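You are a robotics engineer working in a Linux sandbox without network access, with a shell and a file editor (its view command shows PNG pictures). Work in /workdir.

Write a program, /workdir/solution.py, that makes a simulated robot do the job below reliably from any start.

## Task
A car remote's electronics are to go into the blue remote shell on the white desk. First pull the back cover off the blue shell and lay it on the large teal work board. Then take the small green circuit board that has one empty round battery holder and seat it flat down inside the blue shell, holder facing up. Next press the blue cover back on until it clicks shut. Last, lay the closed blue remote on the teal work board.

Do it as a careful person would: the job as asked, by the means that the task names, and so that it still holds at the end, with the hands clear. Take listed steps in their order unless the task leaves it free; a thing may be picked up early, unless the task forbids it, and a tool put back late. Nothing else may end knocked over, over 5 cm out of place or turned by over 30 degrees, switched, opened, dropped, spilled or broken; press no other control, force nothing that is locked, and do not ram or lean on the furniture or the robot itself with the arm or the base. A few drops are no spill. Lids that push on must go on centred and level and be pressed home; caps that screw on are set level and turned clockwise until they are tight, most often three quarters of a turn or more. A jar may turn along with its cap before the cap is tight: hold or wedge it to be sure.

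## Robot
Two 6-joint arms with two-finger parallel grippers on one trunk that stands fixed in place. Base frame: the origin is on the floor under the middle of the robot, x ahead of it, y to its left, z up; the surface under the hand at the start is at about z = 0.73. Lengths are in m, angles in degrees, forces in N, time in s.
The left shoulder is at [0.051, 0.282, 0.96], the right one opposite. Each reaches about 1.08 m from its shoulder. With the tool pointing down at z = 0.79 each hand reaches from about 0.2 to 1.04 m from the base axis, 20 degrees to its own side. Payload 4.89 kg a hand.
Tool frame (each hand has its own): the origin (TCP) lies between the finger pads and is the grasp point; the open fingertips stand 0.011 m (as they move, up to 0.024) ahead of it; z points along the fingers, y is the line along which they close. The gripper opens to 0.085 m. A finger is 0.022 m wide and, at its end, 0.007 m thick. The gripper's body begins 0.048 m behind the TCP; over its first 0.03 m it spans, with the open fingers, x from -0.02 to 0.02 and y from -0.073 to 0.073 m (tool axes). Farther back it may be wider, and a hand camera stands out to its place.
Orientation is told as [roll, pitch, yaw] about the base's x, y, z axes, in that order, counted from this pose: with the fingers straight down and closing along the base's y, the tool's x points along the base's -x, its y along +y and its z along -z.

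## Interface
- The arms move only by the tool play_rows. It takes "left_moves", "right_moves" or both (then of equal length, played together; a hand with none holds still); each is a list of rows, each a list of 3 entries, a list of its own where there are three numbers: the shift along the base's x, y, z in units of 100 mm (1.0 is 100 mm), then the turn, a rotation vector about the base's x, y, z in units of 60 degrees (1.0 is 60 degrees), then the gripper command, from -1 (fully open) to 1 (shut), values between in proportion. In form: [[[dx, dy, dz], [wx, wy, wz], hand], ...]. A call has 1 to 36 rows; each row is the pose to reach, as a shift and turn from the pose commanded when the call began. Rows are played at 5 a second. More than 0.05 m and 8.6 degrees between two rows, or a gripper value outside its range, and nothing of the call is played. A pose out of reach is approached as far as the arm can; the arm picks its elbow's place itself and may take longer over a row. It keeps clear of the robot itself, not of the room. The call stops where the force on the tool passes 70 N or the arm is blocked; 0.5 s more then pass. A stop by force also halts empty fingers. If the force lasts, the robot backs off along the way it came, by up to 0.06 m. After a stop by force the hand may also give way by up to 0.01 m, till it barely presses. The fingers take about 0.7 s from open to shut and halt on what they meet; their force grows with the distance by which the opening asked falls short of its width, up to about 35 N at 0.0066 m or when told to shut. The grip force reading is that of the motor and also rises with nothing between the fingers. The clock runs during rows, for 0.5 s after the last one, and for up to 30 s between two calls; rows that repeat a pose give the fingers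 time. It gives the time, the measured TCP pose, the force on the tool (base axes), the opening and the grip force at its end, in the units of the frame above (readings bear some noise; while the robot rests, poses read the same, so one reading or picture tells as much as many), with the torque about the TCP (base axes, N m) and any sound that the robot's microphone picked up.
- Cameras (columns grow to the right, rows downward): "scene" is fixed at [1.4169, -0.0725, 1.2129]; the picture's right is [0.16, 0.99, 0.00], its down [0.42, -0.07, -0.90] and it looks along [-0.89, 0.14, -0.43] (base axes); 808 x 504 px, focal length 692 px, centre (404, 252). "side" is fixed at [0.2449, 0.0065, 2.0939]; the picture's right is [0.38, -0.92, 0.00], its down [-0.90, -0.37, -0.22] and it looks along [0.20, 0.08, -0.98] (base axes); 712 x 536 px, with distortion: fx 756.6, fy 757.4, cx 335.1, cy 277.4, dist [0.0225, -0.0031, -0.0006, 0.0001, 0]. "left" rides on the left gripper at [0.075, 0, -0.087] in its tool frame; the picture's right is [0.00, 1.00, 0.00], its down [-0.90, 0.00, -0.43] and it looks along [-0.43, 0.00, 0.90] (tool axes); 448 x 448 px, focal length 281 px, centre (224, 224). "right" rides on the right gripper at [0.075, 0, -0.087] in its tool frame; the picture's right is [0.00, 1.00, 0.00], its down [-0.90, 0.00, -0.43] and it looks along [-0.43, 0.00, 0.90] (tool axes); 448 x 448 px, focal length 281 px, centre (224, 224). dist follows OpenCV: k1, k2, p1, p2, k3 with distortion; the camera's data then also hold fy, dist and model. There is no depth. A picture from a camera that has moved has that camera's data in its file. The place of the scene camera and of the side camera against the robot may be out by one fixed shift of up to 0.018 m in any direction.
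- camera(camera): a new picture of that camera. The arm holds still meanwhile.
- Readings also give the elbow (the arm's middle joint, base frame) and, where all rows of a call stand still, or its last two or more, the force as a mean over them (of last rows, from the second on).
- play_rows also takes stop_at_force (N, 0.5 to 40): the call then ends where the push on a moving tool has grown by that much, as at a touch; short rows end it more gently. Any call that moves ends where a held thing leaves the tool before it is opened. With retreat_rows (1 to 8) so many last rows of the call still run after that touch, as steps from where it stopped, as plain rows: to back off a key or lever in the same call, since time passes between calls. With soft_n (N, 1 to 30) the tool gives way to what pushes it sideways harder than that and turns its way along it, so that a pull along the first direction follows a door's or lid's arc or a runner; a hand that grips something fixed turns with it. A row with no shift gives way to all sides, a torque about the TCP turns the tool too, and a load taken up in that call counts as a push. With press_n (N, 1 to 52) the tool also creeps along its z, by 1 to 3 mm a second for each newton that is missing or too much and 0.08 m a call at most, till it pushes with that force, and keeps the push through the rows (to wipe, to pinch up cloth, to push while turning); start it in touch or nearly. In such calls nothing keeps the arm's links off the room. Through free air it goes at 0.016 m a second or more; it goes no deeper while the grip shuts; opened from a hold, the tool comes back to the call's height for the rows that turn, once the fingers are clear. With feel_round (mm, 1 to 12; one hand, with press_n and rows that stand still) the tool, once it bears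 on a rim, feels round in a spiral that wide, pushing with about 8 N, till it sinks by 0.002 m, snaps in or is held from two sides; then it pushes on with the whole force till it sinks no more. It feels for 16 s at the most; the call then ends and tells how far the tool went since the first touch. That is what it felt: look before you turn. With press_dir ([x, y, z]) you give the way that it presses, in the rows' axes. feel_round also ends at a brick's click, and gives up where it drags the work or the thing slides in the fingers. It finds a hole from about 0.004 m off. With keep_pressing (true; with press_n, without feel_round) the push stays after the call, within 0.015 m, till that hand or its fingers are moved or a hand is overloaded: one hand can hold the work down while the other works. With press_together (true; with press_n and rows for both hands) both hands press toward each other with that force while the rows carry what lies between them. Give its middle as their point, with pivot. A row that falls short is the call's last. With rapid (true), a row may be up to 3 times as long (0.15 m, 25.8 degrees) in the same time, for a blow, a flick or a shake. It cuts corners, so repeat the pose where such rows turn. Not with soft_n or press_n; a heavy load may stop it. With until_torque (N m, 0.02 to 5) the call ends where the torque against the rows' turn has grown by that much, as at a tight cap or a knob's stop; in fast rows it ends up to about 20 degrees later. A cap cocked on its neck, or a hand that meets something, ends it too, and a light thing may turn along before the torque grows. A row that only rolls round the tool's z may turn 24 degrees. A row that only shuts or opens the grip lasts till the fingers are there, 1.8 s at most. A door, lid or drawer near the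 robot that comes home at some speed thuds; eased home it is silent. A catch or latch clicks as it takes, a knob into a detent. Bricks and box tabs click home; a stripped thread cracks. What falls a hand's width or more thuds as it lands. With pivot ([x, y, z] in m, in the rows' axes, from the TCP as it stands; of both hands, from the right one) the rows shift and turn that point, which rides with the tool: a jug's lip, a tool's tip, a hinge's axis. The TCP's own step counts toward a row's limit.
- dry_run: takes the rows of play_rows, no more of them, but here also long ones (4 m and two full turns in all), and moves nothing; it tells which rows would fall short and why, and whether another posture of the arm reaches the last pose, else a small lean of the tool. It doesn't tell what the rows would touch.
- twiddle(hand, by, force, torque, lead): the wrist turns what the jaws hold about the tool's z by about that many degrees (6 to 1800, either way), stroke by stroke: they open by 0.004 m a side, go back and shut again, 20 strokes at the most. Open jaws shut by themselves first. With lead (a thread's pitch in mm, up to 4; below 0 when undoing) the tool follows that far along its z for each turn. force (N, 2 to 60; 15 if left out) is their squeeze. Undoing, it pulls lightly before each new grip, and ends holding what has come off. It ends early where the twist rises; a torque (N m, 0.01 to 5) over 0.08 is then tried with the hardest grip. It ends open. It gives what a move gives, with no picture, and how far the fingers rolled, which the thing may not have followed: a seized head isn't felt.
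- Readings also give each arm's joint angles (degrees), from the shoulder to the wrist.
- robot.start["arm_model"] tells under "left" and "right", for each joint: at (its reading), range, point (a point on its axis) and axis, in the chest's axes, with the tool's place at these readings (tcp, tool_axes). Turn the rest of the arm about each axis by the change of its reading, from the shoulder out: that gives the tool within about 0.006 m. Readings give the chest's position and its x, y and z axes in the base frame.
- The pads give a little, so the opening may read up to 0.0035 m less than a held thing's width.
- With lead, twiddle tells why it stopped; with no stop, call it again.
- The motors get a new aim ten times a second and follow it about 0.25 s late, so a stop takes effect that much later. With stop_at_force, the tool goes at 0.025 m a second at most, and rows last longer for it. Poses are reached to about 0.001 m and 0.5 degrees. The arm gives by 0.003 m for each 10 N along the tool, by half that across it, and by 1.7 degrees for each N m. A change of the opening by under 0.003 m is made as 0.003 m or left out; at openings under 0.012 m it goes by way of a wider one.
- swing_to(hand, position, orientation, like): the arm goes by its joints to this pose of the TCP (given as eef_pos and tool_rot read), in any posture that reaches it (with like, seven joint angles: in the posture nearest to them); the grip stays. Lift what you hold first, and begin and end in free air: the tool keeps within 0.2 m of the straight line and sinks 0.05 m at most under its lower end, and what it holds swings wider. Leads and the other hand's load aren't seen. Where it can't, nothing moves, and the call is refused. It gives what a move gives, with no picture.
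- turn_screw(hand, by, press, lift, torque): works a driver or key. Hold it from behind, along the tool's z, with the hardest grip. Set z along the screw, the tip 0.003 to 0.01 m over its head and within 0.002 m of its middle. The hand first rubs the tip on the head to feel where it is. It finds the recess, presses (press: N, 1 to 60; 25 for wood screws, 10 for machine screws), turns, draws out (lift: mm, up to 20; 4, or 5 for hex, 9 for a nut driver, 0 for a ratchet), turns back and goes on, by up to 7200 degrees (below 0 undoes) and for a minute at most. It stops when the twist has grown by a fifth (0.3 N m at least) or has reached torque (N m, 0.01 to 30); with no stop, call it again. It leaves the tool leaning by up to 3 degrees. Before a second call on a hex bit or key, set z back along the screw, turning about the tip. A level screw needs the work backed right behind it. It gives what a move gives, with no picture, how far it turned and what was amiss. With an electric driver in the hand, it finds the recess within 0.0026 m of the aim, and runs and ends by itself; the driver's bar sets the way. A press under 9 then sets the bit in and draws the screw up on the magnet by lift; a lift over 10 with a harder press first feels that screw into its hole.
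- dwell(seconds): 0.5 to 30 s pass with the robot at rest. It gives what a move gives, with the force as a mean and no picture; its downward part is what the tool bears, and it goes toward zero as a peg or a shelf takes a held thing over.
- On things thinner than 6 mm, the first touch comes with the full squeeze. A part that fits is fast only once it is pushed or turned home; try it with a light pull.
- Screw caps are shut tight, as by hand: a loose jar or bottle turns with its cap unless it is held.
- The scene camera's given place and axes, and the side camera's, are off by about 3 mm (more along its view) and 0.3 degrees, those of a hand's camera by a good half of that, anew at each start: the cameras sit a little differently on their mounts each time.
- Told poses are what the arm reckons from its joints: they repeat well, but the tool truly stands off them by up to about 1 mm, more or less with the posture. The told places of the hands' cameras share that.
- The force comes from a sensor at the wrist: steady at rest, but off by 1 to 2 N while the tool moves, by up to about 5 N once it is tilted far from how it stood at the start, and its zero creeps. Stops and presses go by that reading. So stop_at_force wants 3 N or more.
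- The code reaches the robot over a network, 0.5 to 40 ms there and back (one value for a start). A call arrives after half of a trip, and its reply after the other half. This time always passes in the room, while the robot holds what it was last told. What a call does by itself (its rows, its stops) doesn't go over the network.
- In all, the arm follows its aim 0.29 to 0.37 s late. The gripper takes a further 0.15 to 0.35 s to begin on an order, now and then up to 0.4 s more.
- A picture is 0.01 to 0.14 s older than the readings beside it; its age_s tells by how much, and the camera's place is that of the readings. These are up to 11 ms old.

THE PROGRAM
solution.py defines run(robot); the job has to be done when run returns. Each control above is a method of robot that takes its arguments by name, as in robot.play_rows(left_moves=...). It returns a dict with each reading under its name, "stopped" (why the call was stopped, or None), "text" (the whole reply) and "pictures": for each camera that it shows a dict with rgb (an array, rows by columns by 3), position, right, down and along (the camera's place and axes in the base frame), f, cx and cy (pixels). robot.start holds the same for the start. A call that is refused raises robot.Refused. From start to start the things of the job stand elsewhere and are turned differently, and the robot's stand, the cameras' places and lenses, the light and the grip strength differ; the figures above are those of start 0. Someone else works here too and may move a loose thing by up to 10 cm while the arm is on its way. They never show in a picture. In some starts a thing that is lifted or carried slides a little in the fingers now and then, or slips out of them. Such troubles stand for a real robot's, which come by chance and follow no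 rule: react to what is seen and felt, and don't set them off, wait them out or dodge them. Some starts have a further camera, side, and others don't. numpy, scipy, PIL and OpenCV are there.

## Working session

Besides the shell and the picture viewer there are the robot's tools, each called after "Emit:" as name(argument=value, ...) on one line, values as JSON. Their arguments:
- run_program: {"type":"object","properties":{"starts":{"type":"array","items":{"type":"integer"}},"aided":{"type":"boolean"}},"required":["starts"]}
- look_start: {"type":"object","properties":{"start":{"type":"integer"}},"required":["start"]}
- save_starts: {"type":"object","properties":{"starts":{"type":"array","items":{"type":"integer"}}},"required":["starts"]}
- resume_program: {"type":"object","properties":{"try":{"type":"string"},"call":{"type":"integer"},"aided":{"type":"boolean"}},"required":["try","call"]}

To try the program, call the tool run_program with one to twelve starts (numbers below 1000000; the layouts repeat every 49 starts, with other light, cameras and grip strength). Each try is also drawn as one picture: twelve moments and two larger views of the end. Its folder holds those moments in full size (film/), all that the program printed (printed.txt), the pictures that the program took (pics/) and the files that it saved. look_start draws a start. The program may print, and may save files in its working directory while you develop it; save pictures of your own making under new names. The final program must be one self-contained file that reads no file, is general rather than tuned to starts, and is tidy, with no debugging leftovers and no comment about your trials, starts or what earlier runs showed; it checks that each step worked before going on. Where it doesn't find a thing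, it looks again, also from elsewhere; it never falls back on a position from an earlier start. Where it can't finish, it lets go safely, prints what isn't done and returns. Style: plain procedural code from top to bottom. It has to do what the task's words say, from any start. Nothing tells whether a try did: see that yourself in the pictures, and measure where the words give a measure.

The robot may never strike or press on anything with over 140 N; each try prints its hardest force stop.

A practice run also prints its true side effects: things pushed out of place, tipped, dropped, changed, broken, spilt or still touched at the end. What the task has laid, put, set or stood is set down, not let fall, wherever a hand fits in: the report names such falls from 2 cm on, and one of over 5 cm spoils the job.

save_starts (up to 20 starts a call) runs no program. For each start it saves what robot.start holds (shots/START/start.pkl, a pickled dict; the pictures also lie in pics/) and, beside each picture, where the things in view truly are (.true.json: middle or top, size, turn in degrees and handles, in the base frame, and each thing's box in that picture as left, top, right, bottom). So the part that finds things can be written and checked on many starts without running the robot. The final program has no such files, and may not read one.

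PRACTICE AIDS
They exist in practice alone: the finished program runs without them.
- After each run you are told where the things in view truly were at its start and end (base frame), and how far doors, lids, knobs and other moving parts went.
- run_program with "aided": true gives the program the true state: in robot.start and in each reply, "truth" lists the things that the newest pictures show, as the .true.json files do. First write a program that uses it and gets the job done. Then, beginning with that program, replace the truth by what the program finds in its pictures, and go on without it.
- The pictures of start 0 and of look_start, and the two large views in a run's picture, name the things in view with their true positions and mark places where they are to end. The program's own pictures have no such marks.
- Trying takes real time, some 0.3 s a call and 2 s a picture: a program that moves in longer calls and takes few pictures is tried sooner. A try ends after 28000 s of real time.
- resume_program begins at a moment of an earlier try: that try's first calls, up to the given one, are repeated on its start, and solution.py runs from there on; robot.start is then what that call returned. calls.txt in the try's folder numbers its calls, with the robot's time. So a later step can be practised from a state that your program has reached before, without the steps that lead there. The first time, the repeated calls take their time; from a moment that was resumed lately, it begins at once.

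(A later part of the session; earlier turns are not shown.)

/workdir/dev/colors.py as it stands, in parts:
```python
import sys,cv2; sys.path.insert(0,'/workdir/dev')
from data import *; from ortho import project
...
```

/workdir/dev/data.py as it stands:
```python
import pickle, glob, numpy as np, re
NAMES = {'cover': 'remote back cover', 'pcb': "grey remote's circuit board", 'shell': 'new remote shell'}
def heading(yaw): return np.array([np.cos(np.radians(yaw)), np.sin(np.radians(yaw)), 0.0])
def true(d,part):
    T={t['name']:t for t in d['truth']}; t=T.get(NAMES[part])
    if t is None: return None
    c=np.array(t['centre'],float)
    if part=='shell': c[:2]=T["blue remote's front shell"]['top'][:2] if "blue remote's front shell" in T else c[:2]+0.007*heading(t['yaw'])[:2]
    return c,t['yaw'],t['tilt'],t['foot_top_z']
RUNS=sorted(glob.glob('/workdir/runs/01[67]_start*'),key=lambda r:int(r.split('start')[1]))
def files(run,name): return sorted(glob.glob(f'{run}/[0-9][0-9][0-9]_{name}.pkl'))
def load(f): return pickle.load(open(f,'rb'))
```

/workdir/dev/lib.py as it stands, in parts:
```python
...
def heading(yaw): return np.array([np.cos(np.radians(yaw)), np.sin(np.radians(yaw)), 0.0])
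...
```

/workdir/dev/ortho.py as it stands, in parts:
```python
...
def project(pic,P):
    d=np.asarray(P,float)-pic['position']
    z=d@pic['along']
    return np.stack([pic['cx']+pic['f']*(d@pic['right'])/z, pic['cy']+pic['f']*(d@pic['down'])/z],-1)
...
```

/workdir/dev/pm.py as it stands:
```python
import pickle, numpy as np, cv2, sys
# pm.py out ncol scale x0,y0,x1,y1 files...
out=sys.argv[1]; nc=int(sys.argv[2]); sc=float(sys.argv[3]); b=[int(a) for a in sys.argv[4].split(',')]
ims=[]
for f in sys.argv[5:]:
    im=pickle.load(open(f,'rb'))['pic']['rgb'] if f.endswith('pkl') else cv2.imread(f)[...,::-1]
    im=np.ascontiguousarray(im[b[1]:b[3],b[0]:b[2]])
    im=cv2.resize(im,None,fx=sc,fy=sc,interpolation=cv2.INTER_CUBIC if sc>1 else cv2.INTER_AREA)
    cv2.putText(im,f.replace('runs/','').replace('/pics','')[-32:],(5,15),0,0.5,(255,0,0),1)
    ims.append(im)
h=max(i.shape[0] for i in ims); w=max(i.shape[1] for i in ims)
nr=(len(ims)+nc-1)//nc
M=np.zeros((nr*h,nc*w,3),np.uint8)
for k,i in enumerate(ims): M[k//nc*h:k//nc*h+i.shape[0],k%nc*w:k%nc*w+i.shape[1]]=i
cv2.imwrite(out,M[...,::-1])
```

```bash
cd /workdir/dev && cat > fitdev.py <<'EOF'
import sys,cv2; sys.path.insert(0,'/workdir/dev')
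from data import *
from scipy.optimize import least_squares
from scipy.spatial.transform import Rotation
from scipy.ndimage import map_coordinates, gaussian_filter1d
np.set_printoptions(precision=2,suppress=True,linewidth=200)
def white(rgb):
    a=rgb.reshape(-1,3).astype(float); mx=a.max(1); mn=a.min(1)
    s=a[(mn>0.62*mx)&(mx<250)&(mx>0.6*np.percentile(mx,90))]
    return np.median(s,0)
def camera(pic,cal=np.zeros(6)):
    A=np.array([pic['right'],pic['down'],pic['along']]).T
    return np.array(pic['position'])+A@cal[:3], A@Rotation.from_rotvec(cal[3:]).as_matrix()
OFF=0.5
def project(pic,P,cal=np.zeros(6)):
    o,A=camera(pic,cal); d=(np.asarray(P)-o)@A
    return d[...,:2]/d[...,2:]*pic['f']+[pic['cx']-OFF,pic['cy']-OFF]
def place(pose,Q):
    c,s=np.cos(np.radians(pose[3])),np.sin(np.radians(pose[3]))
    return Q@np.array([[c,s,0],[-s,c,0],[0,0,1]])+pose[:3]
def ortho(pic,pose,cal=np.zeros(6),L=0.1,W=0.05,res=0.0001,z=0):
    u=(np.arange(int(L/res))-L/res/2)*res; v=-(np.arange(int(W/res))-W/res/2)*res
    U,V=np.meshgrid(u,v); m=project(pic,place(pose,np.stack([U,V,U*0+z],-1)),cal).astype(np.float32)
    return cv2.remap(np.ascontiguousarray(pic['rgb']),m[...,0],m[...,1],cv2.INTER_CUBIC)
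def polygon(half,step=0.002,margin=0.0012):
    V=np.array(half,float)/1000; V=np.vstack([V*[1,-1],V[::-1]])
    P,N,I=[],[],[]
    for i,(a,b) in enumerate(zip(V,np.roll(V,-1,0))):
        l=np.linalg.norm(b-a)
        if l<1e-6: continue
        t=(b-a)/l; n=max(1,int((l-2*margin)/step)+1)
        for s in (np.arange(n)-(n-1)/2)*step+l/2:
            P.append(a+s*t); N.append([t[1],-t[0]]); I.append(i)
    return np.array(P),np.array(N),np.array(I)
def silhouette(pic,pose,model,cal):
    P,N,rings=model['P'],model['N'],model['rings']
    Q=np.array([np.c_[P-ins*N/1000,np.full(len(P),z/1000)] for z,ins in rings])
    U=project(pic,place(pose,Q),cal)
    T=project(pic,place(pose,Q[0]+1e-3*np.c_[-N[:,1],N[:,0],0*N[:,0]]),cal)-U[0]
    n=np.c_[-T[:,1],T[:,0]]/np.linalg.norm(T,axis=1)[:,None]
    k=((U*n).sum(-1)).argmax(0); j=np.arange(len(P))
    return Q[k,j],U[k,j],n
def profiles(F,U,n,s):
    X=U[:,None]+s[None,:,None]*n[:,None]; t=np.c_[-n[:,1],n[:,0]]
    return np.mean([map_coordinates(F,(X+a*t[:,None]).transpose(2,0,1)[::-1],order=1,mode='nearest') for a in (-1.2,0,1.2)],0)
def edges(F,U,n,reach):
    s=np.arange(-reach-3,reach+3.01,0.25)
    g=-gaussian_filter1d(profiles(F,U,n,s),3,axis=1,order=1)[:,11:-11]*4; s=s[11:-11]
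    k=g[:,1:-1].argmax(1)+1; j=np.arange(len(U)); a,b,c=g[j,k-1],g[j,k],g[j,k+1]
    ok=(b>a)&(b>c)&(U>3).all(1)&(U<444).all(1)
    d=s[k]+0.125*(a-c)/np.minimum(a-2*b+c,-1e-9)
    return d,b*ok
def feature(pic,w):
    if 'wb' not in pic: pic['wb']=pic['rgb']/white(pic['rgb'])
    return pic['wb']@np.array(w)
def measure(pic,pose,model,cal,reach):
    Q,U,n=silhouette(pic,pose,model,cal); d,g=edges(feature(pic,model['w']),U,n,reach)
    ok=g>0.35*np.percentile(g,70)
    return dict(pic=pic,Q=Q[ok],E=(U+d[:,None]*n)[ok],n=n[ok],idx=np.nonzero(ok)[0],g=g[ok])
def resid(m,pose,cal): return ((m['E']-project(m['pic'],place(pose,m['Q']),cal))*m['n']).sum(1)
def fit(pics,pose,model,cal=np.zeros(6),free='',reaches=(8,4,2)):
    pose=np.array(pose,float); cal=cal.copy()
    for reach in reaches:
        ms=[measure(p,pose,model,cal,reach) for p in pics]
        def un(x): return pose+x[:4]*[1e-3,1e-3,1e-3*('z' in free),1], cal+x[4:]*np.r_[[1e-3*('t' in free)]*3,[np.radians(1)*('r' in free)]*3]
        def f(x):
            p,c=un(x); return np.r_[np.concatenate([resid(m,p,c) for m in ms]),x[2]*0.01,c[:3]*1e3/2*0.5,np.degrees(c[3:])/0.2*0.5,x*1e-4]
        x=least_squares(f,np.zeros(10),loss='soft_l1',f_scale=0.3,diff_step=None,max_nfev=15).x; pose,cal=un(x)
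    return pose,cal,ms
def still(run,name,part):
    ds=[load(f) for f in files(run,name)]; ds=[d for d in ds if true(d,part) is not None]
    t=[np.r_[true(d,part)[0]*1000,true(d,part)[1]%360] for d in ds]
    same=np.array([[np.abs(a-b).max()<1.5 for a in t] for b in t]); k=same.sum(1).argmax()
    return [d for d,s in zip(ds,same[k]) if s]
def mk(half,rings,w,**kw):
    P,N,I=polygon(half,**kw); return dict(P=P,N=N,I=I,rings=rings,w=w,half=half)
EOF
cat > f1.py <<'EOF'
from fitdev import *
M=mk([(-34,10),(3.5,15.5),(28,14.5),(33.5,8)],[(0,0),(1.2,0)],(-0.8,1,-0.2))
R=[];O=[];CAL={}
for run in RUNS:
    ds=still(run,'pcb','pcb'); t=true(ds[0],'pcb'); p0=np.r_[t[0][:2],0.730,t[1]]
    pics=[d['pic'] for d in ds]
    pose,cal,ms=fit(pics,p0,M,free='tr'); CAL[run]=cal
    r=[resid(m,pose,cal) for m in ms]
    R.append([np.median(np.concatenate([x[M['I'][m['idx']]==i] for x,m in zip(r,ms)])) for i in range(8)])
    print(run[-8:],len(ds),t[3],(pose-p0)*[1e3,1e3,1e3,1],cal[:3]*1e3,np.degrees(cal[3:]),np.median(np.abs(np.concatenate(r))).round(2),np.array(R[-1]))
    O+=[ortho(p,pose,cal,z=0.0012) for p in pics]
print(np.mean(R,0))
im=np.median(O[::2],0).astype(np.uint8)
for i in range(0,1000,50):
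    for j in range(0,500,50): cv2.circle(im,(i,j),2 if i==500 or j==250 else 1,(255,0,0),-1)
cv2.imwrite('v.png',im[...,::-1])
EOF
time python3 f1.py
```

```text
6_start0 11 [0.73, 0.734] [ 0.62 -0.    0.   -0.61] [ 1.15 -1.41 -2.1 ] [-0.44  0.31  0.16] 0.46 [-0.43 -0.22 -0.32 -0.35 -0.4  -0.37 -0.49 -0.25]
7_start1 11 [0.73, 0.734] [-0.24  0.71  0.   -0.52] [ 1.67  1.58 -1.41] [ 0.02 -0.1   0.06] 0.18 [-0.16  0.1   0.03 -0.14 -0.01  0.12 -0.07 -0.05]
7_start2 11 [0.73, 0.734] [-0.57  0.54  0.    0.4 ] [ 1.7   0.53 -4.65] [-0.23 -0.18 -0.  ] 0.23 [-0.18  0.01 -0.07 -0.08 -0.09 -0.03 -0.18 -0.09]
6_start3 11 [0.73, 0.734] [ 0.31 -0.48  0.   -0.35] [-1.89 -0.18 -4.19] [-0.24  0.2   0.14] 0.36 [-0.31 -0.18 -0.33 -0.33 -0.35 -0.3  -0.29 -0.22]
7_start5 11 [0.73, 0.734] [ 0.08 -0.6   0.    0.02] [-1.6  -0.67  1.58] [-0.29  0.05 -0.06] 0.25 [-0.2  -0.14 -0.2  -0.28 -0.2  -0.25 -0.29 -0.16]
_start12 11 [0.73, 0.734] [0.35 0.07 0.   0.13] [-0.66 -0.52 -3.9 ] [-0.09  0.2   0.25] 0.23 [-0.24 -0.03 -0.17 -0.19 -0.22 -0.12 -0.13 -0.13]
_start17 11 [0.73, 0.734] [ 0.24  0.83  0.   -0.03] [ 1.07  0.82 -5.73] [-0.05 -0.51 -0.01] 0.21 [-0.2  -0.03 -0.03 -0.14 -0.16 -0.07 -0.21 -0.04]
_start21 11 [0.73, 0.734] [ 0.09  0.27  0.   -0.04] [-1.26 -1.34 -5.24] [0.   0.32 0.09] 0.28 [-0.32 -0.15 -0.09 -0.12 -0.13 -0.16 -0.28 -0.09]
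_start33 11 [0.73, 0.734] [0.94 0.32 0.   0.17] [-2.5  -0.01 -1.2 ] [-0.3   0.39  0.18] 0.18 [-0.12  0.06 -0.   -0.14 -0.1   0.02 -0.14 -0.04]
_start37 10 [0.73, 0.734] [ 0.69 -0.52  0.   -0.48] [-0.71  0.29 -2.58] [0.12 0.01 0.12] 0.14 [-0.06  0.04 -0.06 -0.03 -0.02  0.   -0.02 -0.08]
_start40 11 [0.73, 0.734] [1.42 0.16 0.   0.26] [-1.8   0.74 -1.38] [-0.13 -0.09  0.13] 0.28 [-0.21  0.01 -0.13 -0.15 -0.05 -0.01 -0.22 -0.24]
_start45 11 [0.73, 0.734] [-0.6   0.09  0.    0.42] [-1.31 -0.04 -3.15] [-0.43  0.13 -0.03] 0.37 [-0.4  -0.22 -0.18 -0.22 -0.41 -0.34 -0.51 -0.17]
[-0.24 -0.06 -0.13 -0.18 -0.18 -0.13 -0.23 -0.13]
real	0m8.273s
user	0m10.002s
sys	0m0.632s
```

View /workdir/dev/v.png

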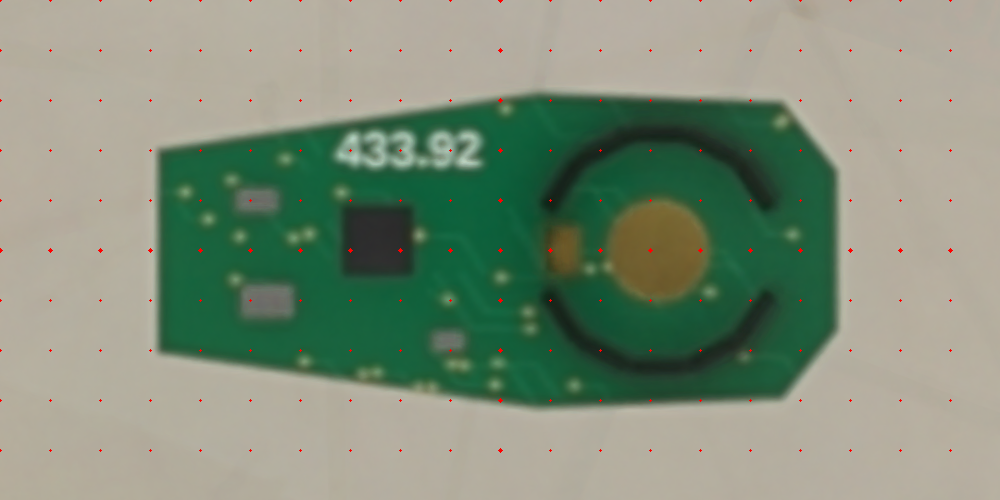

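```bash
cd /workdir/dev && cat >> fitdev.py <<'EOF'
def fit(pics,pose,model,cal=np.zeros(6),free='',reaches=(8,4,2),scale=False):
    pose=np.array(pose,float); cal=cal.copy()
    for reach in reaches:
        ms=[measure(p,pose,model,cal,reach) for p in pics]
        def un(x): return pose+x[:4]*[1e-3,1e-3,1e-3*('z' in free),1], cal+x[4:10]*np.r_[[1e-3*('t' in free)]*3,[np.radians(1)*('r' in free)]*3]
        def f(x):
            p,c=un(x); k=1+x[11]*0.01*scale
            return np.r_[np.concatenate([resid(dict(m,Q=m['Q']*[k,k,1]),p,c) for m in ms])-x[10],x[2]*0.01,c[:3]*1e3/2*0.5,np.degrees(c[3:])/0.2*0.5,x*1e-4]
        x=least_squares(f,np.zeros(12),loss='soft_l1',f_scale=0.3,diff_step=None,max_nfev=15).x; pose,cal=un(x)
    for m in ms: m['bias']=x[10]; m['scale']=x[11]
    return pose,cal,ms
def grid(im):
    im=np.ascontiguousarray(im.astype(np.uint8))
    for i in range(0,im.shape[1],50):
        for j in range(0,im.shape[0],50): cv2.circle(im,(i,j),2 if i==im.shape[1]//2 or j==im.shape[0]//2 else 1,(255,0,0),-1)
    return im[...,::-1]
EOF
cat > f1.py <<'EOF'
from fitdev import *
import pickle
M=mk([(-33.9,10),(3.5,15.5),(28,14.55),(33.5,8)],[(0,0),(1.2,0)],(-0.8,1,-0.2))
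for sc in (True,False):
  R=[];O=[];CAL={}
  for run in RUNS:
    ds=still(run,'pcb','pcb'); t=true(ds[0],'pcb'); p0=np.r_[t[0][:2],0.730,t[1]]
    pics=[d['pic'] for d in ds]
    pose,cal,ms=fit(pics,p0,M,free='tr',scale=sc); CAL[run]=cal
    r=[resid(m,pose,cal)-m['bias'] for m in ms]
    R.append([np.median(np.concatenate([x[M['I'][m['idx']]==i] for x,m in zip(r,ms)])) for i in range(8)])
    print(run[-8:],len(ds),(pose-p0)*[1e3,1e3,1e3,1],cal[:3]*1e3,np.degrees(cal[3:]),'bias %.2f scale %.2f'%(ms[0]['bias'],ms[0]['scale']),np.median(np.abs(np.concatenate(r))).round(2))
  print(np.mean(R,0))
pickle.dump(CAL,open('calR.pkl','wb'))
EOF
time python3 f1.py
```

```text
6_start0 11 [ 0.54 -0.09  0.   -0.45] [ 1.34 -0.41 -0.8 ] [-0.04  0.26  0.01] bias -0.59 scale -0.31 0.28
7_start1 11 [-0.29  0.7   0.   -0.52] [ 1.63  1.69 -1.33] [ 0.06 -0.09  0.07] bias -0.05 scale 0.06 0.17
7_start2 11 [-0.52  0.51  0.    0.42] [ 1.67  0.74 -4.23] [-0.13 -0.18 -0.01] bias -0.20 scale -0.02 0.2
6_start3 11 [ 0.39 -0.49  0.   -0.28] [-1.78  0.31 -3.18] [-0.03  0.17  0.08] bias -0.42 scale -0.27 0.24
7_start5 11 [ 0.06 -0.53  0.    0.01] [-1.45 -0.16  2.29] [-0.08 -0.   -0.07] bias -0.29 scale -0.24 0.17
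_start12 11 [0.4  0.05 0.   0.13] [-0.64 -0.21 -3.33] [0.04 0.19 0.25] bias -0.23 scale -0.15 0.17
_start17 11 [0.22 0.89 0.   0.  ] [ 0.99  1.18 -5.25] [ 0.11 -0.49 -0.01] bias -0.32 scale 0.16 0.2
_start21 11 [ 0.06  0.21  0.   -0.02] [-1.18 -0.64 -4.56] [0.26 0.3  0.07] bias -0.35 scale -0.06 0.19
_start33 11 [0.92 0.26 0.   0.16] [-2.52  0.17 -1.  ] [-0.23  0.39  0.18] bias -0.17 scale 0.17 0.16
_start37 10 [ 0.71 -0.48  0.   -0.48] [-0.7   0.37 -2.52] [0.15 0.01 0.12] bias -0.09 scale 0.20 0.16
_start40 11 [1.34 0.17 0.   0.27] [-1.75  1.04 -0.97] [ 0.   -0.11  0.13] bias -0.30 scale 0.20 0.22
_start45 11 [-0.59  0.03  0.    0.43] [-1.14  0.76 -1.96] [-0.09  0.08 -0.04] bias -0.63 scale 0.03 0.18
[-0.06  0.08  0.01 -0.06 -0.06  0.03 -0.04 -0.01]
6_start0 11 [ 0.54 -0.08  0.   -0.44] [ 1.32 -0.44 -0.86] [-0.06  0.26  0.01] bias -0.69 scale 0.00 0.28
7_start1 11 [-0.29  0.7   0.   -0.52] [ 1.63  1.7  -1.32] [ 0.07 -0.08  0.07] bias -0.03 scale 0.00 0.18
7_start2 11 [-0.52  0.51  0.    0.42] [ 1.67  0.74 -4.24] [-0.13 -0.18 -0.01] bias -0.20 scale 0.00 0.2
6_start3 11 [ 0.39 -0.49  0.   -0.27] [-1.79  0.31 -3.23] [-0.03  0.18  0.08] bias -0.51 scale 0.00 0.2
7_start5 11 [ 0.06 -0.53  0.    0.02] [-1.46 -0.18  2.25] [-0.09  0.   -0.07] bias -0.37 scale 0.00 0.15
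_start12 11 [0.4  0.05 0.   0.13] [-0.65 -0.22 -3.36] [0.04 0.19 0.25] bias -0.28 scale 0.00 0.17
_start17 11 [0.22 0.88 0.   0.  ] [ 0.98  1.19 -5.22] [ 0.11 -0.49 -0.01] bias -0.27 scale 0.00 0.19
_start21 11 [ 0.06  0.21  0.   -0.02] [-1.18 -0.65 -4.57] [0.26 0.3  0.07] bias -0.36 scale 0.00 0.18
_start33 11 [0.92 0.26 0.   0.15] [-2.52  0.17 -0.97] [-0.23  0.39  0.19] bias -0.11 scale 0.00 0.16
_start37 10 [ 0.71 -0.48  0.   -0.49] [-0.69  0.37 -2.49] [0.15 0.01 0.12] bias -0.03 scale 0.00 0.14
_start40 11 [1.35 0.17 0.   0.27] [-1.76  1.06 -0.94] [ 0.01 -0.1   0.13] bias -0.24 scale 0.00 0.22
_start45 11 [-0.59  0.03  0.    0.43] [-1.14  0.76 -1.96] [-0.09  0.08 -0.04] bias -0.62 scale 0.00 0.18
[-0.06  0.09  0.02 -0.05 -0.05  0.04 -0.03  0.  ]
real	0m9.572s
user	0m14.693s
sys	0m0.283s
```

```bash
cd /workdir; python3 dev/pm.py dev/v.png 3 2.6 110,130,340,380 runs/017_start{12,21,40}/*_remote_lean.pkl runs/017_start{12,21,40}/*_cover_beside.pkl; cd dev; cat > f2.py <<'EOF'
from fitdev import *
import pickle
M=mk([(-38,8),(-36.5,12),(-32,14.3),(4,20),(28,19),(34,16),(38,9)],[(3,0),(11,0),(15.5,2.5)],(0.35,-1.35,1.0),margin=0.0005)
M['w']=(-0.5,-0.5,0.6)
O=[];CAL={};R=[]
for run in RUNS:
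    ds=still(run,'remote','cover'); t=true(ds[0],'cover'); p0=np.r_[t[0][:2],0.730,t[1]]
    pics=[d['pic'] for d in ds]
    pose,cal,ms=fit(pics,p0,M,free='tr'); CAL[run]=cal
    r=[resid(m,pose,cal)-m['bias'] for m in ms]
    R.append([np.median(np.concatenate([x[M['I'][m['idx']]==i] for x,m in zip(r,ms)])) for i in range(14)])
    print(run[-8:],len(ds),(pose-p0)*[1e3,1e3,1e3,1],cal[:3]*1e3,np.degrees(cal[3:]),'bias %.2f'%(ms[0]['bias']),np.median(np.abs(np.concatenate(r))).round(2))
    O+=[ortho(p,pose,cal,z=0.0135) for p in pics[0:8:2]]
print(np.mean(R,0))
cv2.imwrite('v2.png',grid(np.median(O,0)))
EOF
python3 f2.py
```

```text
6_start0 11 [ 0.11 -1.16  0.    0.22] [-0.24 -2.56  0.36] [-0.29 -0.01  0.07] bias 0.71 0.59
7_start1 11 [1.15 0.52 0.   0.08] [0.5  0.04 2.95] [-0.45 -0.31 -0.19] bias 0.49 0.63
7_start2 11 [ 0.26  0.57  0.   -0.12] [ 1.37 -2.28  3.21] [-0.56 -0.11 -0.15] bias 0.46 0.67
6_start3 11 [-0.17  0.21  0.    0.01] [-0.84  0.02 -1.98] [-0.03 -0.06 -0.2 ] bias 0.48 0.6
7_start5 11 [0.6  0.39 0.   0.  ] [-2.29 -1.58  3.8 ] [-0.47  0.07 -0.11] bias 0.36 0.66
_start12 11 [ 0.23 -0.13  0.    0.21] [ 1.24 -1.55  1.69] [ 0.04 -0.06 -0.21] bias 0.78 0.56
_start17 11 [0.78 0.38 0.   0.15] [ 1.83 -1.51 -2.  ] [-0.62 -0.1  -0.2 ] bias 0.59 0.61
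_start21 11 [ 0.75  1.18  0.   -0.01] [-0.31 -2.44  3.86] [-0.44 -0.53 -0.1 ] bias 0.60 0.61
_start33 11 [ 0.47 -1.04  0.    0.26] [-0.8 -0.5  2.2] [-0.21 -0.05 -0.01] bias 0.58 0.61
_start37 11 [-0.22  0.2   0.    0.16] [-0.68 -1.43  3.34] [-0.67  0.18 -0.04] bias 0.62 0.59
_start40 11 [ 1.05 -0.15  0.    0.04] [ 1.36 -1.65 -0.51] [-0.2  -0.08  0.05] bias 0.69 0.6
_start45 11 [ 0.48  0.4   0.   -0.03] [-0.91 -1.73  3.1 ] [-0.46 -0.01  0.06] bias 0.68 0.64
[-0.31  0.7   0.43 -0.63 -0.08  0.49 -0.05  0.41 -0.12 -0.75  0.45  0.71 -0.36 -0.13]
```

View /workdir/dev/v.png

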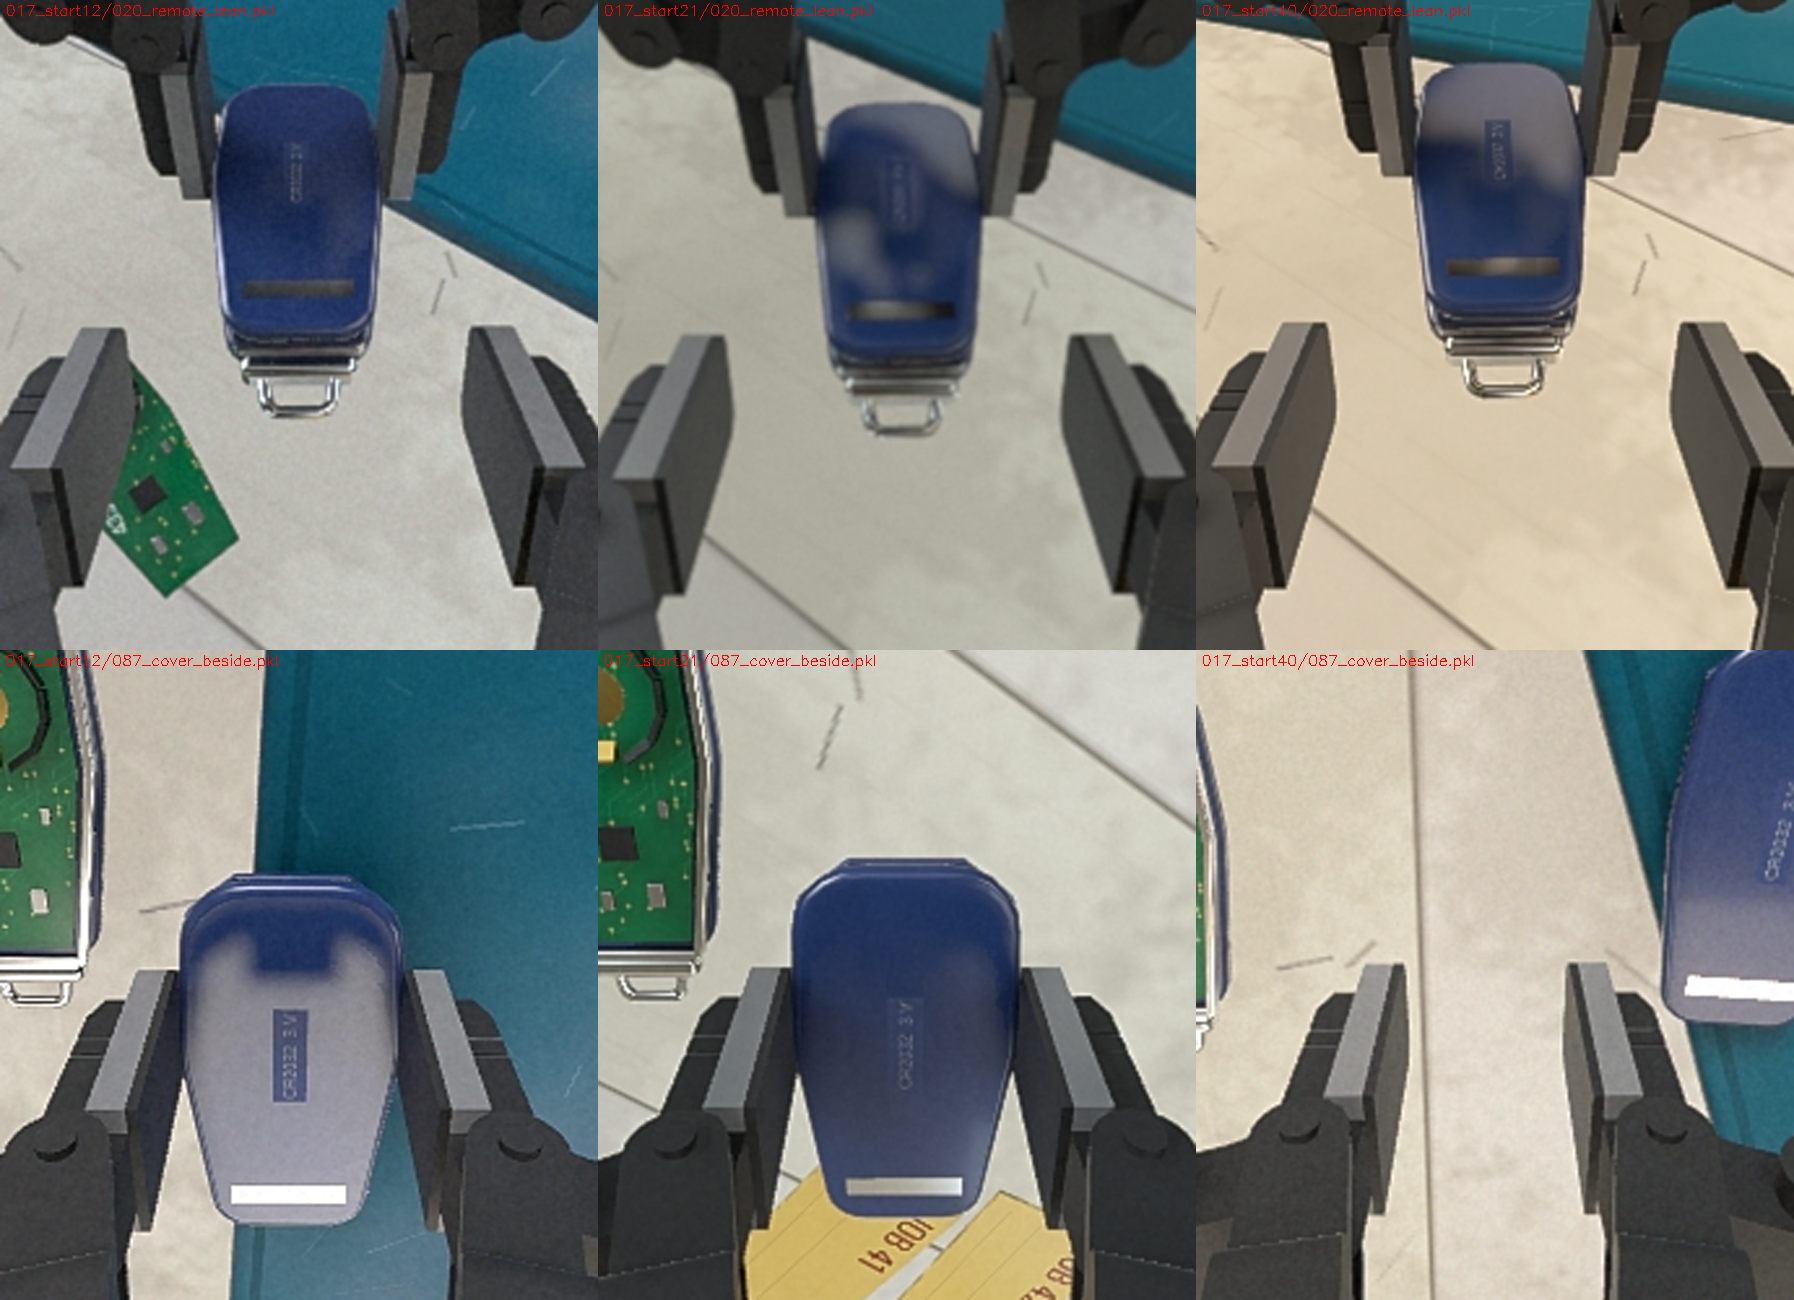

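View /workdir/dev/v2.png

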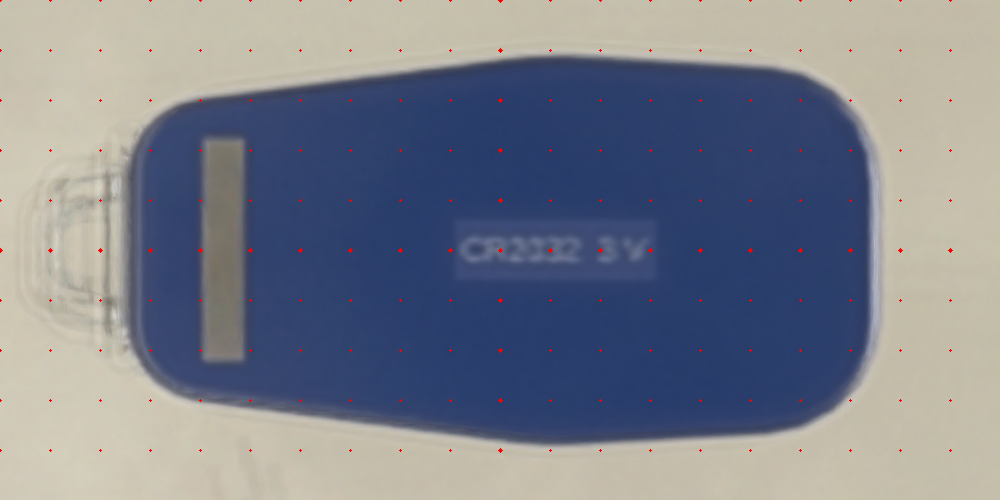

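```bash
cd /workdir/dev; cat > f3.py <<'EOF'
from fitdev import *
for run in RUNS:
    print(run.split('/')[-1])
    for part,names in (('cover',['remote_gripped','remote_held','cover_held','cover_gripped','cover_beside','cover_over','closed_gripped']),('pcb',['pcb_gripped','pcb_held','pcb_beside','pcb_over'])):
        fs=sorted(sum([files(run,n) for n in names],[])); s=''
        for f in fs:
            d=load(f); h=d['hand']; t=true(d,part); r=d['r']
            if t is None or r[h+'_gripper_width']<0.02: s+=' -- |'; continue
            y=r[h+'_tool_rot'][2]; e=(t[0]-r[h+'_eef_pos'])*1e3
            if np.abs(e).max()>30: s+=' -- |'; continue
            s+=' %s %.0f %.0f %.0f y%.0f t%d |'%(f.split('/')[-1][1:3],e@heading(y),e@heading(y+90),e[2],(t[1]-y+90)%180-90,t[2])
        print('  ',s)
EOF
python3 f3.py
```

```text
016_start0
    18 10 -0 -22 y-0 t0 | 19 9 -0 -22 y0 t0 | 22 10 -0 -21 y-1 t0 | 85 9 -0 -22 y0 t0 | 86 9 -0 -21 y0 t0 | 87 9 1 -21 y-0 t0 | 88 9 1 -21 y0 t1 | 93 10 -0 -21 y-0 t0 | 94 10 1 -21 y0 t0 | 95 10 -0 -20 y0 t1 |
    55 -15 -1 -24 y0 t1 | 56 -15 -0 -24 y0 t1 | 57 -15 0 -24 y1 t2 | 58 -15 0 -24 y0 t1 | 59 -15 -1 -24 y0 t1 |
017_start1
    18 11 -1 -20 y-0 t0 | 19 10 0 -20 y-0 t0 | -- | 85 10 0 -20 y-0 t0 | 86 10 -0 -19 y-0 t0 | 87 11 0 -20 y0 t1 | 88 10 -0 -19 y0 t0 | 93 9 0 -20 y-0 t0 | 94 9 -0 -20 y-0 t0 | 95 10 0 -20 y0 t0 |
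    55 -15 1 -23 y-1 t0 | 56 -15 1 -23 y-1 t0 | -- | -- | -- |
017_start2
    18 9 -0 -21 y0 t0 | 19 9 1 -20 y0 t0 | 22 9 -0 -20 y0 t0 | 85 10 1 -20 y-0 t0 | 86 10 0 -19 y-0 t0 | 87 10 0 -19 y0 t0 | 88 10 -0 -19 y0 t0 | 93 9 -0 -20 y1 t4 | 94 10 0 -20 y1 t4 | 95 10 0 -20 y-0 t4 |
    55 -15 -0 -23 y0 t0 | 56 -15 0 -23 y0 t0 | 57 -15 -0 -23 y0 t0 | 58 -15 -0 -23 y0 t0 | 59 -15 0 -24 y0 t0 |
016_start3
    18 10 0 -20 y-0 t0 | 19 10 -0 -20 y-0 t0 | 22 10 0 -20 y0 t1 | 85 10 -0 -21 y1 t0 | 86 10 1 -21 y1 t0 | 87 9 0 -20 y1 t0 | 88 9 0 -20 y1 t0 | 93 10 -0 -21 y-0 t0 | 94 10 -0 -21 y-0 t0 | 95 10 0 -20 y-0 t0 |
    -- | -- | -- | -- | -- |
017_start5
    18 10 -0 -21 y0 t0 | 19 11 -1 -21 y0 t1 | 22 10 -0 -22 y0 t1 | 85 9 -1 -21 y-0 t0 | 86 8 -1 -21 y-0 t0 | 87 9 -0 -20 y0 t0 | 88 9 0 -21 y0 t0 | 93 10 -0 -22 y-0 t0 | 94 9 -0 -21 y-0 t0 | 95 10 -0 -21 y0 t1 |
    55 -14 -0 -23 y-1 t0 | 56 -15 0 -22 y-1 t0 | 57 -15 0 -23 y-1 t0 | 58 -15 0 -23 y-0 t0 | 59 -15 0 -23 y-0 t1 |
017_start12
    18 10 -0 -21 y0 t0 | 19 10 -0 -20 y-0 t0 | 22 10 0 -20 y0 t0 | 85 10 0 -21 y-0 t0 | 86 10 -0 -21 y-0 t0 | 87 10 1 -21 y-1 t0 | 88 9 0 -21 y-2 t1 | 93 11 0 -21 y0 t0 | 94 11 0 -20 y0 t0 | 95 11 0 -21 y-0 t0 |
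    55 -15 -1 -23 y0 t0 | 56 -15 -0 -23 y0 t0 | 57 -15 0 -24 y0 t1 | 58 -15 -0 -23 y0 t1 | 59 -14 -1 -23 y0 t1 |
017_start17
    18 10 -0 -21 y-0 t0 | 19 11 -1 -20 y0 t0 | 22 10 -1 -22 y-3 t1 | 85 10 0 -21 y-0 t0 | 86 10 -0 -21 y-0 t0 | 87 9 -0 -21 y0 t0 | 88 10 0 -21 y-0 t0 | 93 10 0 -21 y-0 t0 | 94 10 -0 -21 y-0 t0 | 95 10 -0 -20 y-0 t0 |
    55 -15 -0 -23 y0 t0 | 56 -16 0 -22 y0 t0 | -- | -- | -- |
017_start21
    18 11 -1 -22 y0 t0 | 19 10 0 -22 y-0 t0 | 22 11 -0 -21 y0 t0 | 85 9 -0 -21 y-0 t0 | 86 8 -0 -21 y-0 t0 | 87 8 -1 -21 y-1 t0 | 88 9 -0 -21 y-1 t0 | 93 11 -0 -21 y-0 t0 | 94 11 -0 -21 y-0 t0 | 95 9 0 -21 y0 t0 |
    55 -15 1 -23 y-0 t0 | 56 -15 0 -23 y-0 t0 | 57 -15 -1 -23 y-1 t0 | 58 -15 0 -23 y0 t0 | 59 -15 0 -23 y-0 t0 |
017_start33
    18 10 -0 -21 y-0 t0 | 19 10 -0 -21 y0 t0 | 22 10 -0 -21 y-1 t0 | 85 11 0 -21 y-0 t0 | 86 11 -1 -21 y-0 t0 | 87 11 -0 -20 y-0 t0 | 88 11 0 -20 y0 t0 | 93 10 -0 -21 y0 t0 | 94 10 -0 -20 y0 t0 | 95 10 -0 -20 y-0 t0 |
    55 -15 0 -23 y-1 t0 | 56 -15 0 -23 y-1 t0 | 57 -14 -0 -23 y-1 t1 | 58 -15 0 -23 y-0 t0 | 59 -14 0 -23 y-0 t0 |
017_start37
    18 10 0 -21 y0 t0 | 19 10 -1 -20 y1 t0 | 22 10 0 -20 y-0 t0 | 86 10 -0 -20 y-0 t0 | 87 11 0 -20 y-0 t0 | 88 11 -0 -20 y-0 t0 | 89 11 -1 -20 y0 t0 | 94 10 0 -19 y2 t1 | 95 11 0 -19 y2 t1 | 96 10 1 -20 y2 t1 |
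    56 -14 -1 -23 y1 t0 | 57 -15 -0 -22 y1 t0 | 58 -14 -0 -23 y1 t0 | 59 -14 -1 -23 y1 t0 | 60 -14 -0 -23 y1 t0 |
017_start40
    18 10 -1 -20 y0 t0 | 19 11 -1 -20 y0 t0 | 22 11 -1 -20 y0 t1 | 85 10 -1 -20 y-0 t0 | 86 10 -1 -19 y-0 t0 | -- | -- | 93 9 -0 -20 y-0 t0 | 94 10 -1 -20 y-0 t0 | 95 9 -0 -19 y0 t1 |
    55 -15 0 -23 y-1 t0 | 56 -15 0 -23 y-1 t0 | 57 -15 0 -23 y0 t0 | 58 -14 1 -23 y-0 t0 | 59 -15 1 -23 y-0 t0 |
017_start45
    18 10 1 -21 y0 t0 | 19 10 0 -21 y1 t0 | -- | 85 11 0 -21 y-0 t0 | 86 11 0 -20 y-0 t0 | 87 10 0 -20 y-0 t1 | 88 11 0 -20 y0 t0 | 93 10 0 -21 y0 t0 | 94 10 -0 -21 y0 t0 | 95 10 1 -21 y0 t1 |
    55 -15 -0 -23 y1 t0 | 56 -15 -1 -23 y1 t0 | 57 -15 -0 -22 y1 t0 | 58 -14 -0 -23 y1 t0 | 59 -15 0 -23 y1 t0 |
```

```bash
cd /workdir/dev; cat > f4.py <<'EOF'
from fitdev import *
import pickle
CAL=pickle.load(open('calR.pkl','rb'))
M=mk([(-35,11.3),(3.8,17),(29,16),(35,9)],[(7.3,0)],(-0.5,-0.5,1.0))
O=[];R=[]
for run in RUNS:
    ds=still(run,'shell','shell'); ds=[d for d in ds if d['hand']=='right']; t=true(ds[0],'shell'); p0=np.r_[t[0][:2],0.730,t[1]]
    pics=[d['pic'] for d in ds]; cal=CAL[run]
    pose,cal,ms=fit(pics,p0,M,cal,free='z')
    r=[resid(m,pose,cal)-m['bias'] for m in ms]
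    R.append([np.median(np.concatenate([x[M['I'][m['idx']]==i] for x,m in zip(r,ms)])) for i in range(8)])
    e=np.array([(fit([p],pose,M,cal,reaches=(3,2))[0]-pose)*[1e3,1e3,1e3,1] for p in pics])
    print(run[-8:],len(ds),t[2],(pose-p0)*[1e3,1e3,1e3,1],'bias %.2f'%(ms[0]['bias']),np.median(np.abs(np.concatenate(r))).round(2),np.array(R[-1]),'single',e.std(0)[[0,1,3]])
    O+=[ortho(p,pose,cal,z=0.0073,L=0.11) for p in pics[0:8:2]]
print(np.mean(R,0))
A=grid(np.median(O,0))
P=mk([(-33.9,10),(3.5,15.5),(28,14.55),(33.5,8)],[(7.2,0)],(-0.2,1,-0.8))
O=[];CL={};PF={}
for run in RUNS:
    if int(run.split('start')[1]) in (1,3,17,2,37): continue
    ds=[d for d in still(run,'filled','shell') if d['hand']=='left']; t=true(ds[0],'pcb'); p0=np.r_[t[0][:2],0.730,t[1]]
    pics=[d['pic'] for d in ds]
    pose,cal,ms=fit(pics,p0,P,free='tr'); CL[run]=cal; PF[run]=pose
    r=[resid(m,pose,cal)-m['bias'] for m in ms]
    print(run[-8:],len(ds),t[2],(pose-p0)*[1e3,1e3,1e3,1],cal[:3]*1e3,np.degrees(cal[3:]),'bias %.2f'%(ms[0]['bias']),np.median(np.abs(np.concatenate(r))).round(2))
    O+=[ortho(pics[6],pose,cal,z=0.0073,L=0.11)]
pickle.dump((CL,PF),open('calL.pkl','wb'))
ims=[A]+[o[...,::-1] for o in O]
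cv2.imwrite('v.png',cv2.resize(np.vstack([np.hstack(ims[k:k+2]) for k in range(0,8,2)]),None,fx=0.85,fy=0.85,interpolation=cv2.INTER_AREA))
EOF
python3 f4.py
```

```text
6_start0 10 0 [ 0.73 -0.52  0.21  0.25] bias -0.75 0.49 [-0.3   0.16  0.15  0.46  0.    0.17 -0.25  1.81] single [0.42 0.43 0.42]
7_start1 10 0 [-0.69 -0.26  0.34 -0.44] bias -0.10 0.52 [-0.1   0.14 -0.53  1.11  0.95  0.37 -0.79  0.14] single [0.59 0.35 0.37]
7_start2 10 0 [ 0.05 -0.33  1.47  0.14] bias -0.63 0.38 [-0.27  0.01 -0.02  0.52  0.27  0.01 -0.25  2.14] single [0.44 0.29 0.24]
6_start3 10 0 [ 0.82 -0.26  0.42 -0.1 ] bias -1.07 0.3 [-0.04  0.04  0.27 -0.04 -0.13  0.15 -0.09 -0.  ] single [0.16 0.15 0.22]
7_start5 10 0 [ 0.41 -0.47  0.75  0.49] bias -0.34 0.33 [-0.19 -0.03  0.3   0.67 -0.06  0.03 -0.17  1.39] single [0.47 0.11 0.14]
_start12 10 0 [ 0.7  -0.18  0.35 -0.5 ] bias -0.48 0.25 [-0.11  0.03  0.16  0.11 -0.23  0.2  -0.13  0.66] single [0.23 0.33 0.56]
_start17 10 0 [-0.36  0.31  1.04 -0.05] bias -0.57 0.32 [-0.1   0.01 -0.02  0.25 -0.08  0.01 -0.12  0.36] single [0.3  0.15 0.17]
_start21 10 0 [ 0.56  0.24  0.73 -0.27] bias -0.79 0.41 [-0.22 -0.38  0.3   0.57 -0.11 -0.08 -0.12  0.36] single [0.59 0.27 0.26]
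_start33 10 0 [ 0.36  0.37  1.01 -0.69] bias -0.70 0.46 [ 0.04 -0.12  0.05  0.35 -0.4  -0.4   0.08  0.24] single [0.68 0.42 0.28]
_start37 10 0 [ 0.64 -1.06  0.59  0.42] bias -0.59 0.31 [-0.15  0.01  0.15  0.4  -0.11  0.03 -0.19  1.55] single [0.43 0.21 0.79]
_start40 10 0 [ 1.36  0.09  0.09 -0.4 ] bias -0.54 0.3 [-0.08 -0.03  0.12  0.21 -0.01 -0.07 -0.17  1.19] single [0.35 0.42 0.57]
_start45 10 0 [-0.11 -0.27  1.12 -0.3 ] bias -0.18 0.42 [-0.29  0.04  0.76  0.4   0.31  0.07 -0.27  0.8 ] single [0.33 0.29 0.6 ]
[-0.15 -0.01  0.14  0.42  0.03  0.04 -0.21  0.89]
6_start0 10 0 [-0.2  -1.13  0.    0.32] [ 0.84 -1.12 -0.18] [ 0.06 -0.41 -0.07] bias 0.58 0.3
7_start5 10 0 [-0.37  0.41  0.   -0.06] [-2.27  0.17  2.75] [-0.21  0.07 -0.1 ] bias 0.52 0.22
_start12 10 0 [-0.3  -0.63  0.   -0.03] [ 1.26 -2.    0.22] [-0.38 -0.05 -0.12] bias 0.57 0.17
_start21 10 0 [0.33 1.53 0.   0.54] [ 0.14 -1.4   1.64] [-0.44 -0.64 -0.28] bias 0.74 0.23
_start33 10 0 [ 0.34 -0.95  0.   -0.26] [-0.88 -1.12  0.65] [-0.72  0.01  0.15] bias 0.70 0.22
_start40 10 0 [0.05 0.31 0.   0.24] [-0.33 -1.21 -2.06] [-0.3   0.53  0.12] bias 0.67 0.28
_start45 10 0 [-0.38  0.02  0.    0.1 ] [-1.31  0.56  1.8 ] [ 0.01  0.14 -0.02] bias 0.53 0.17
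```

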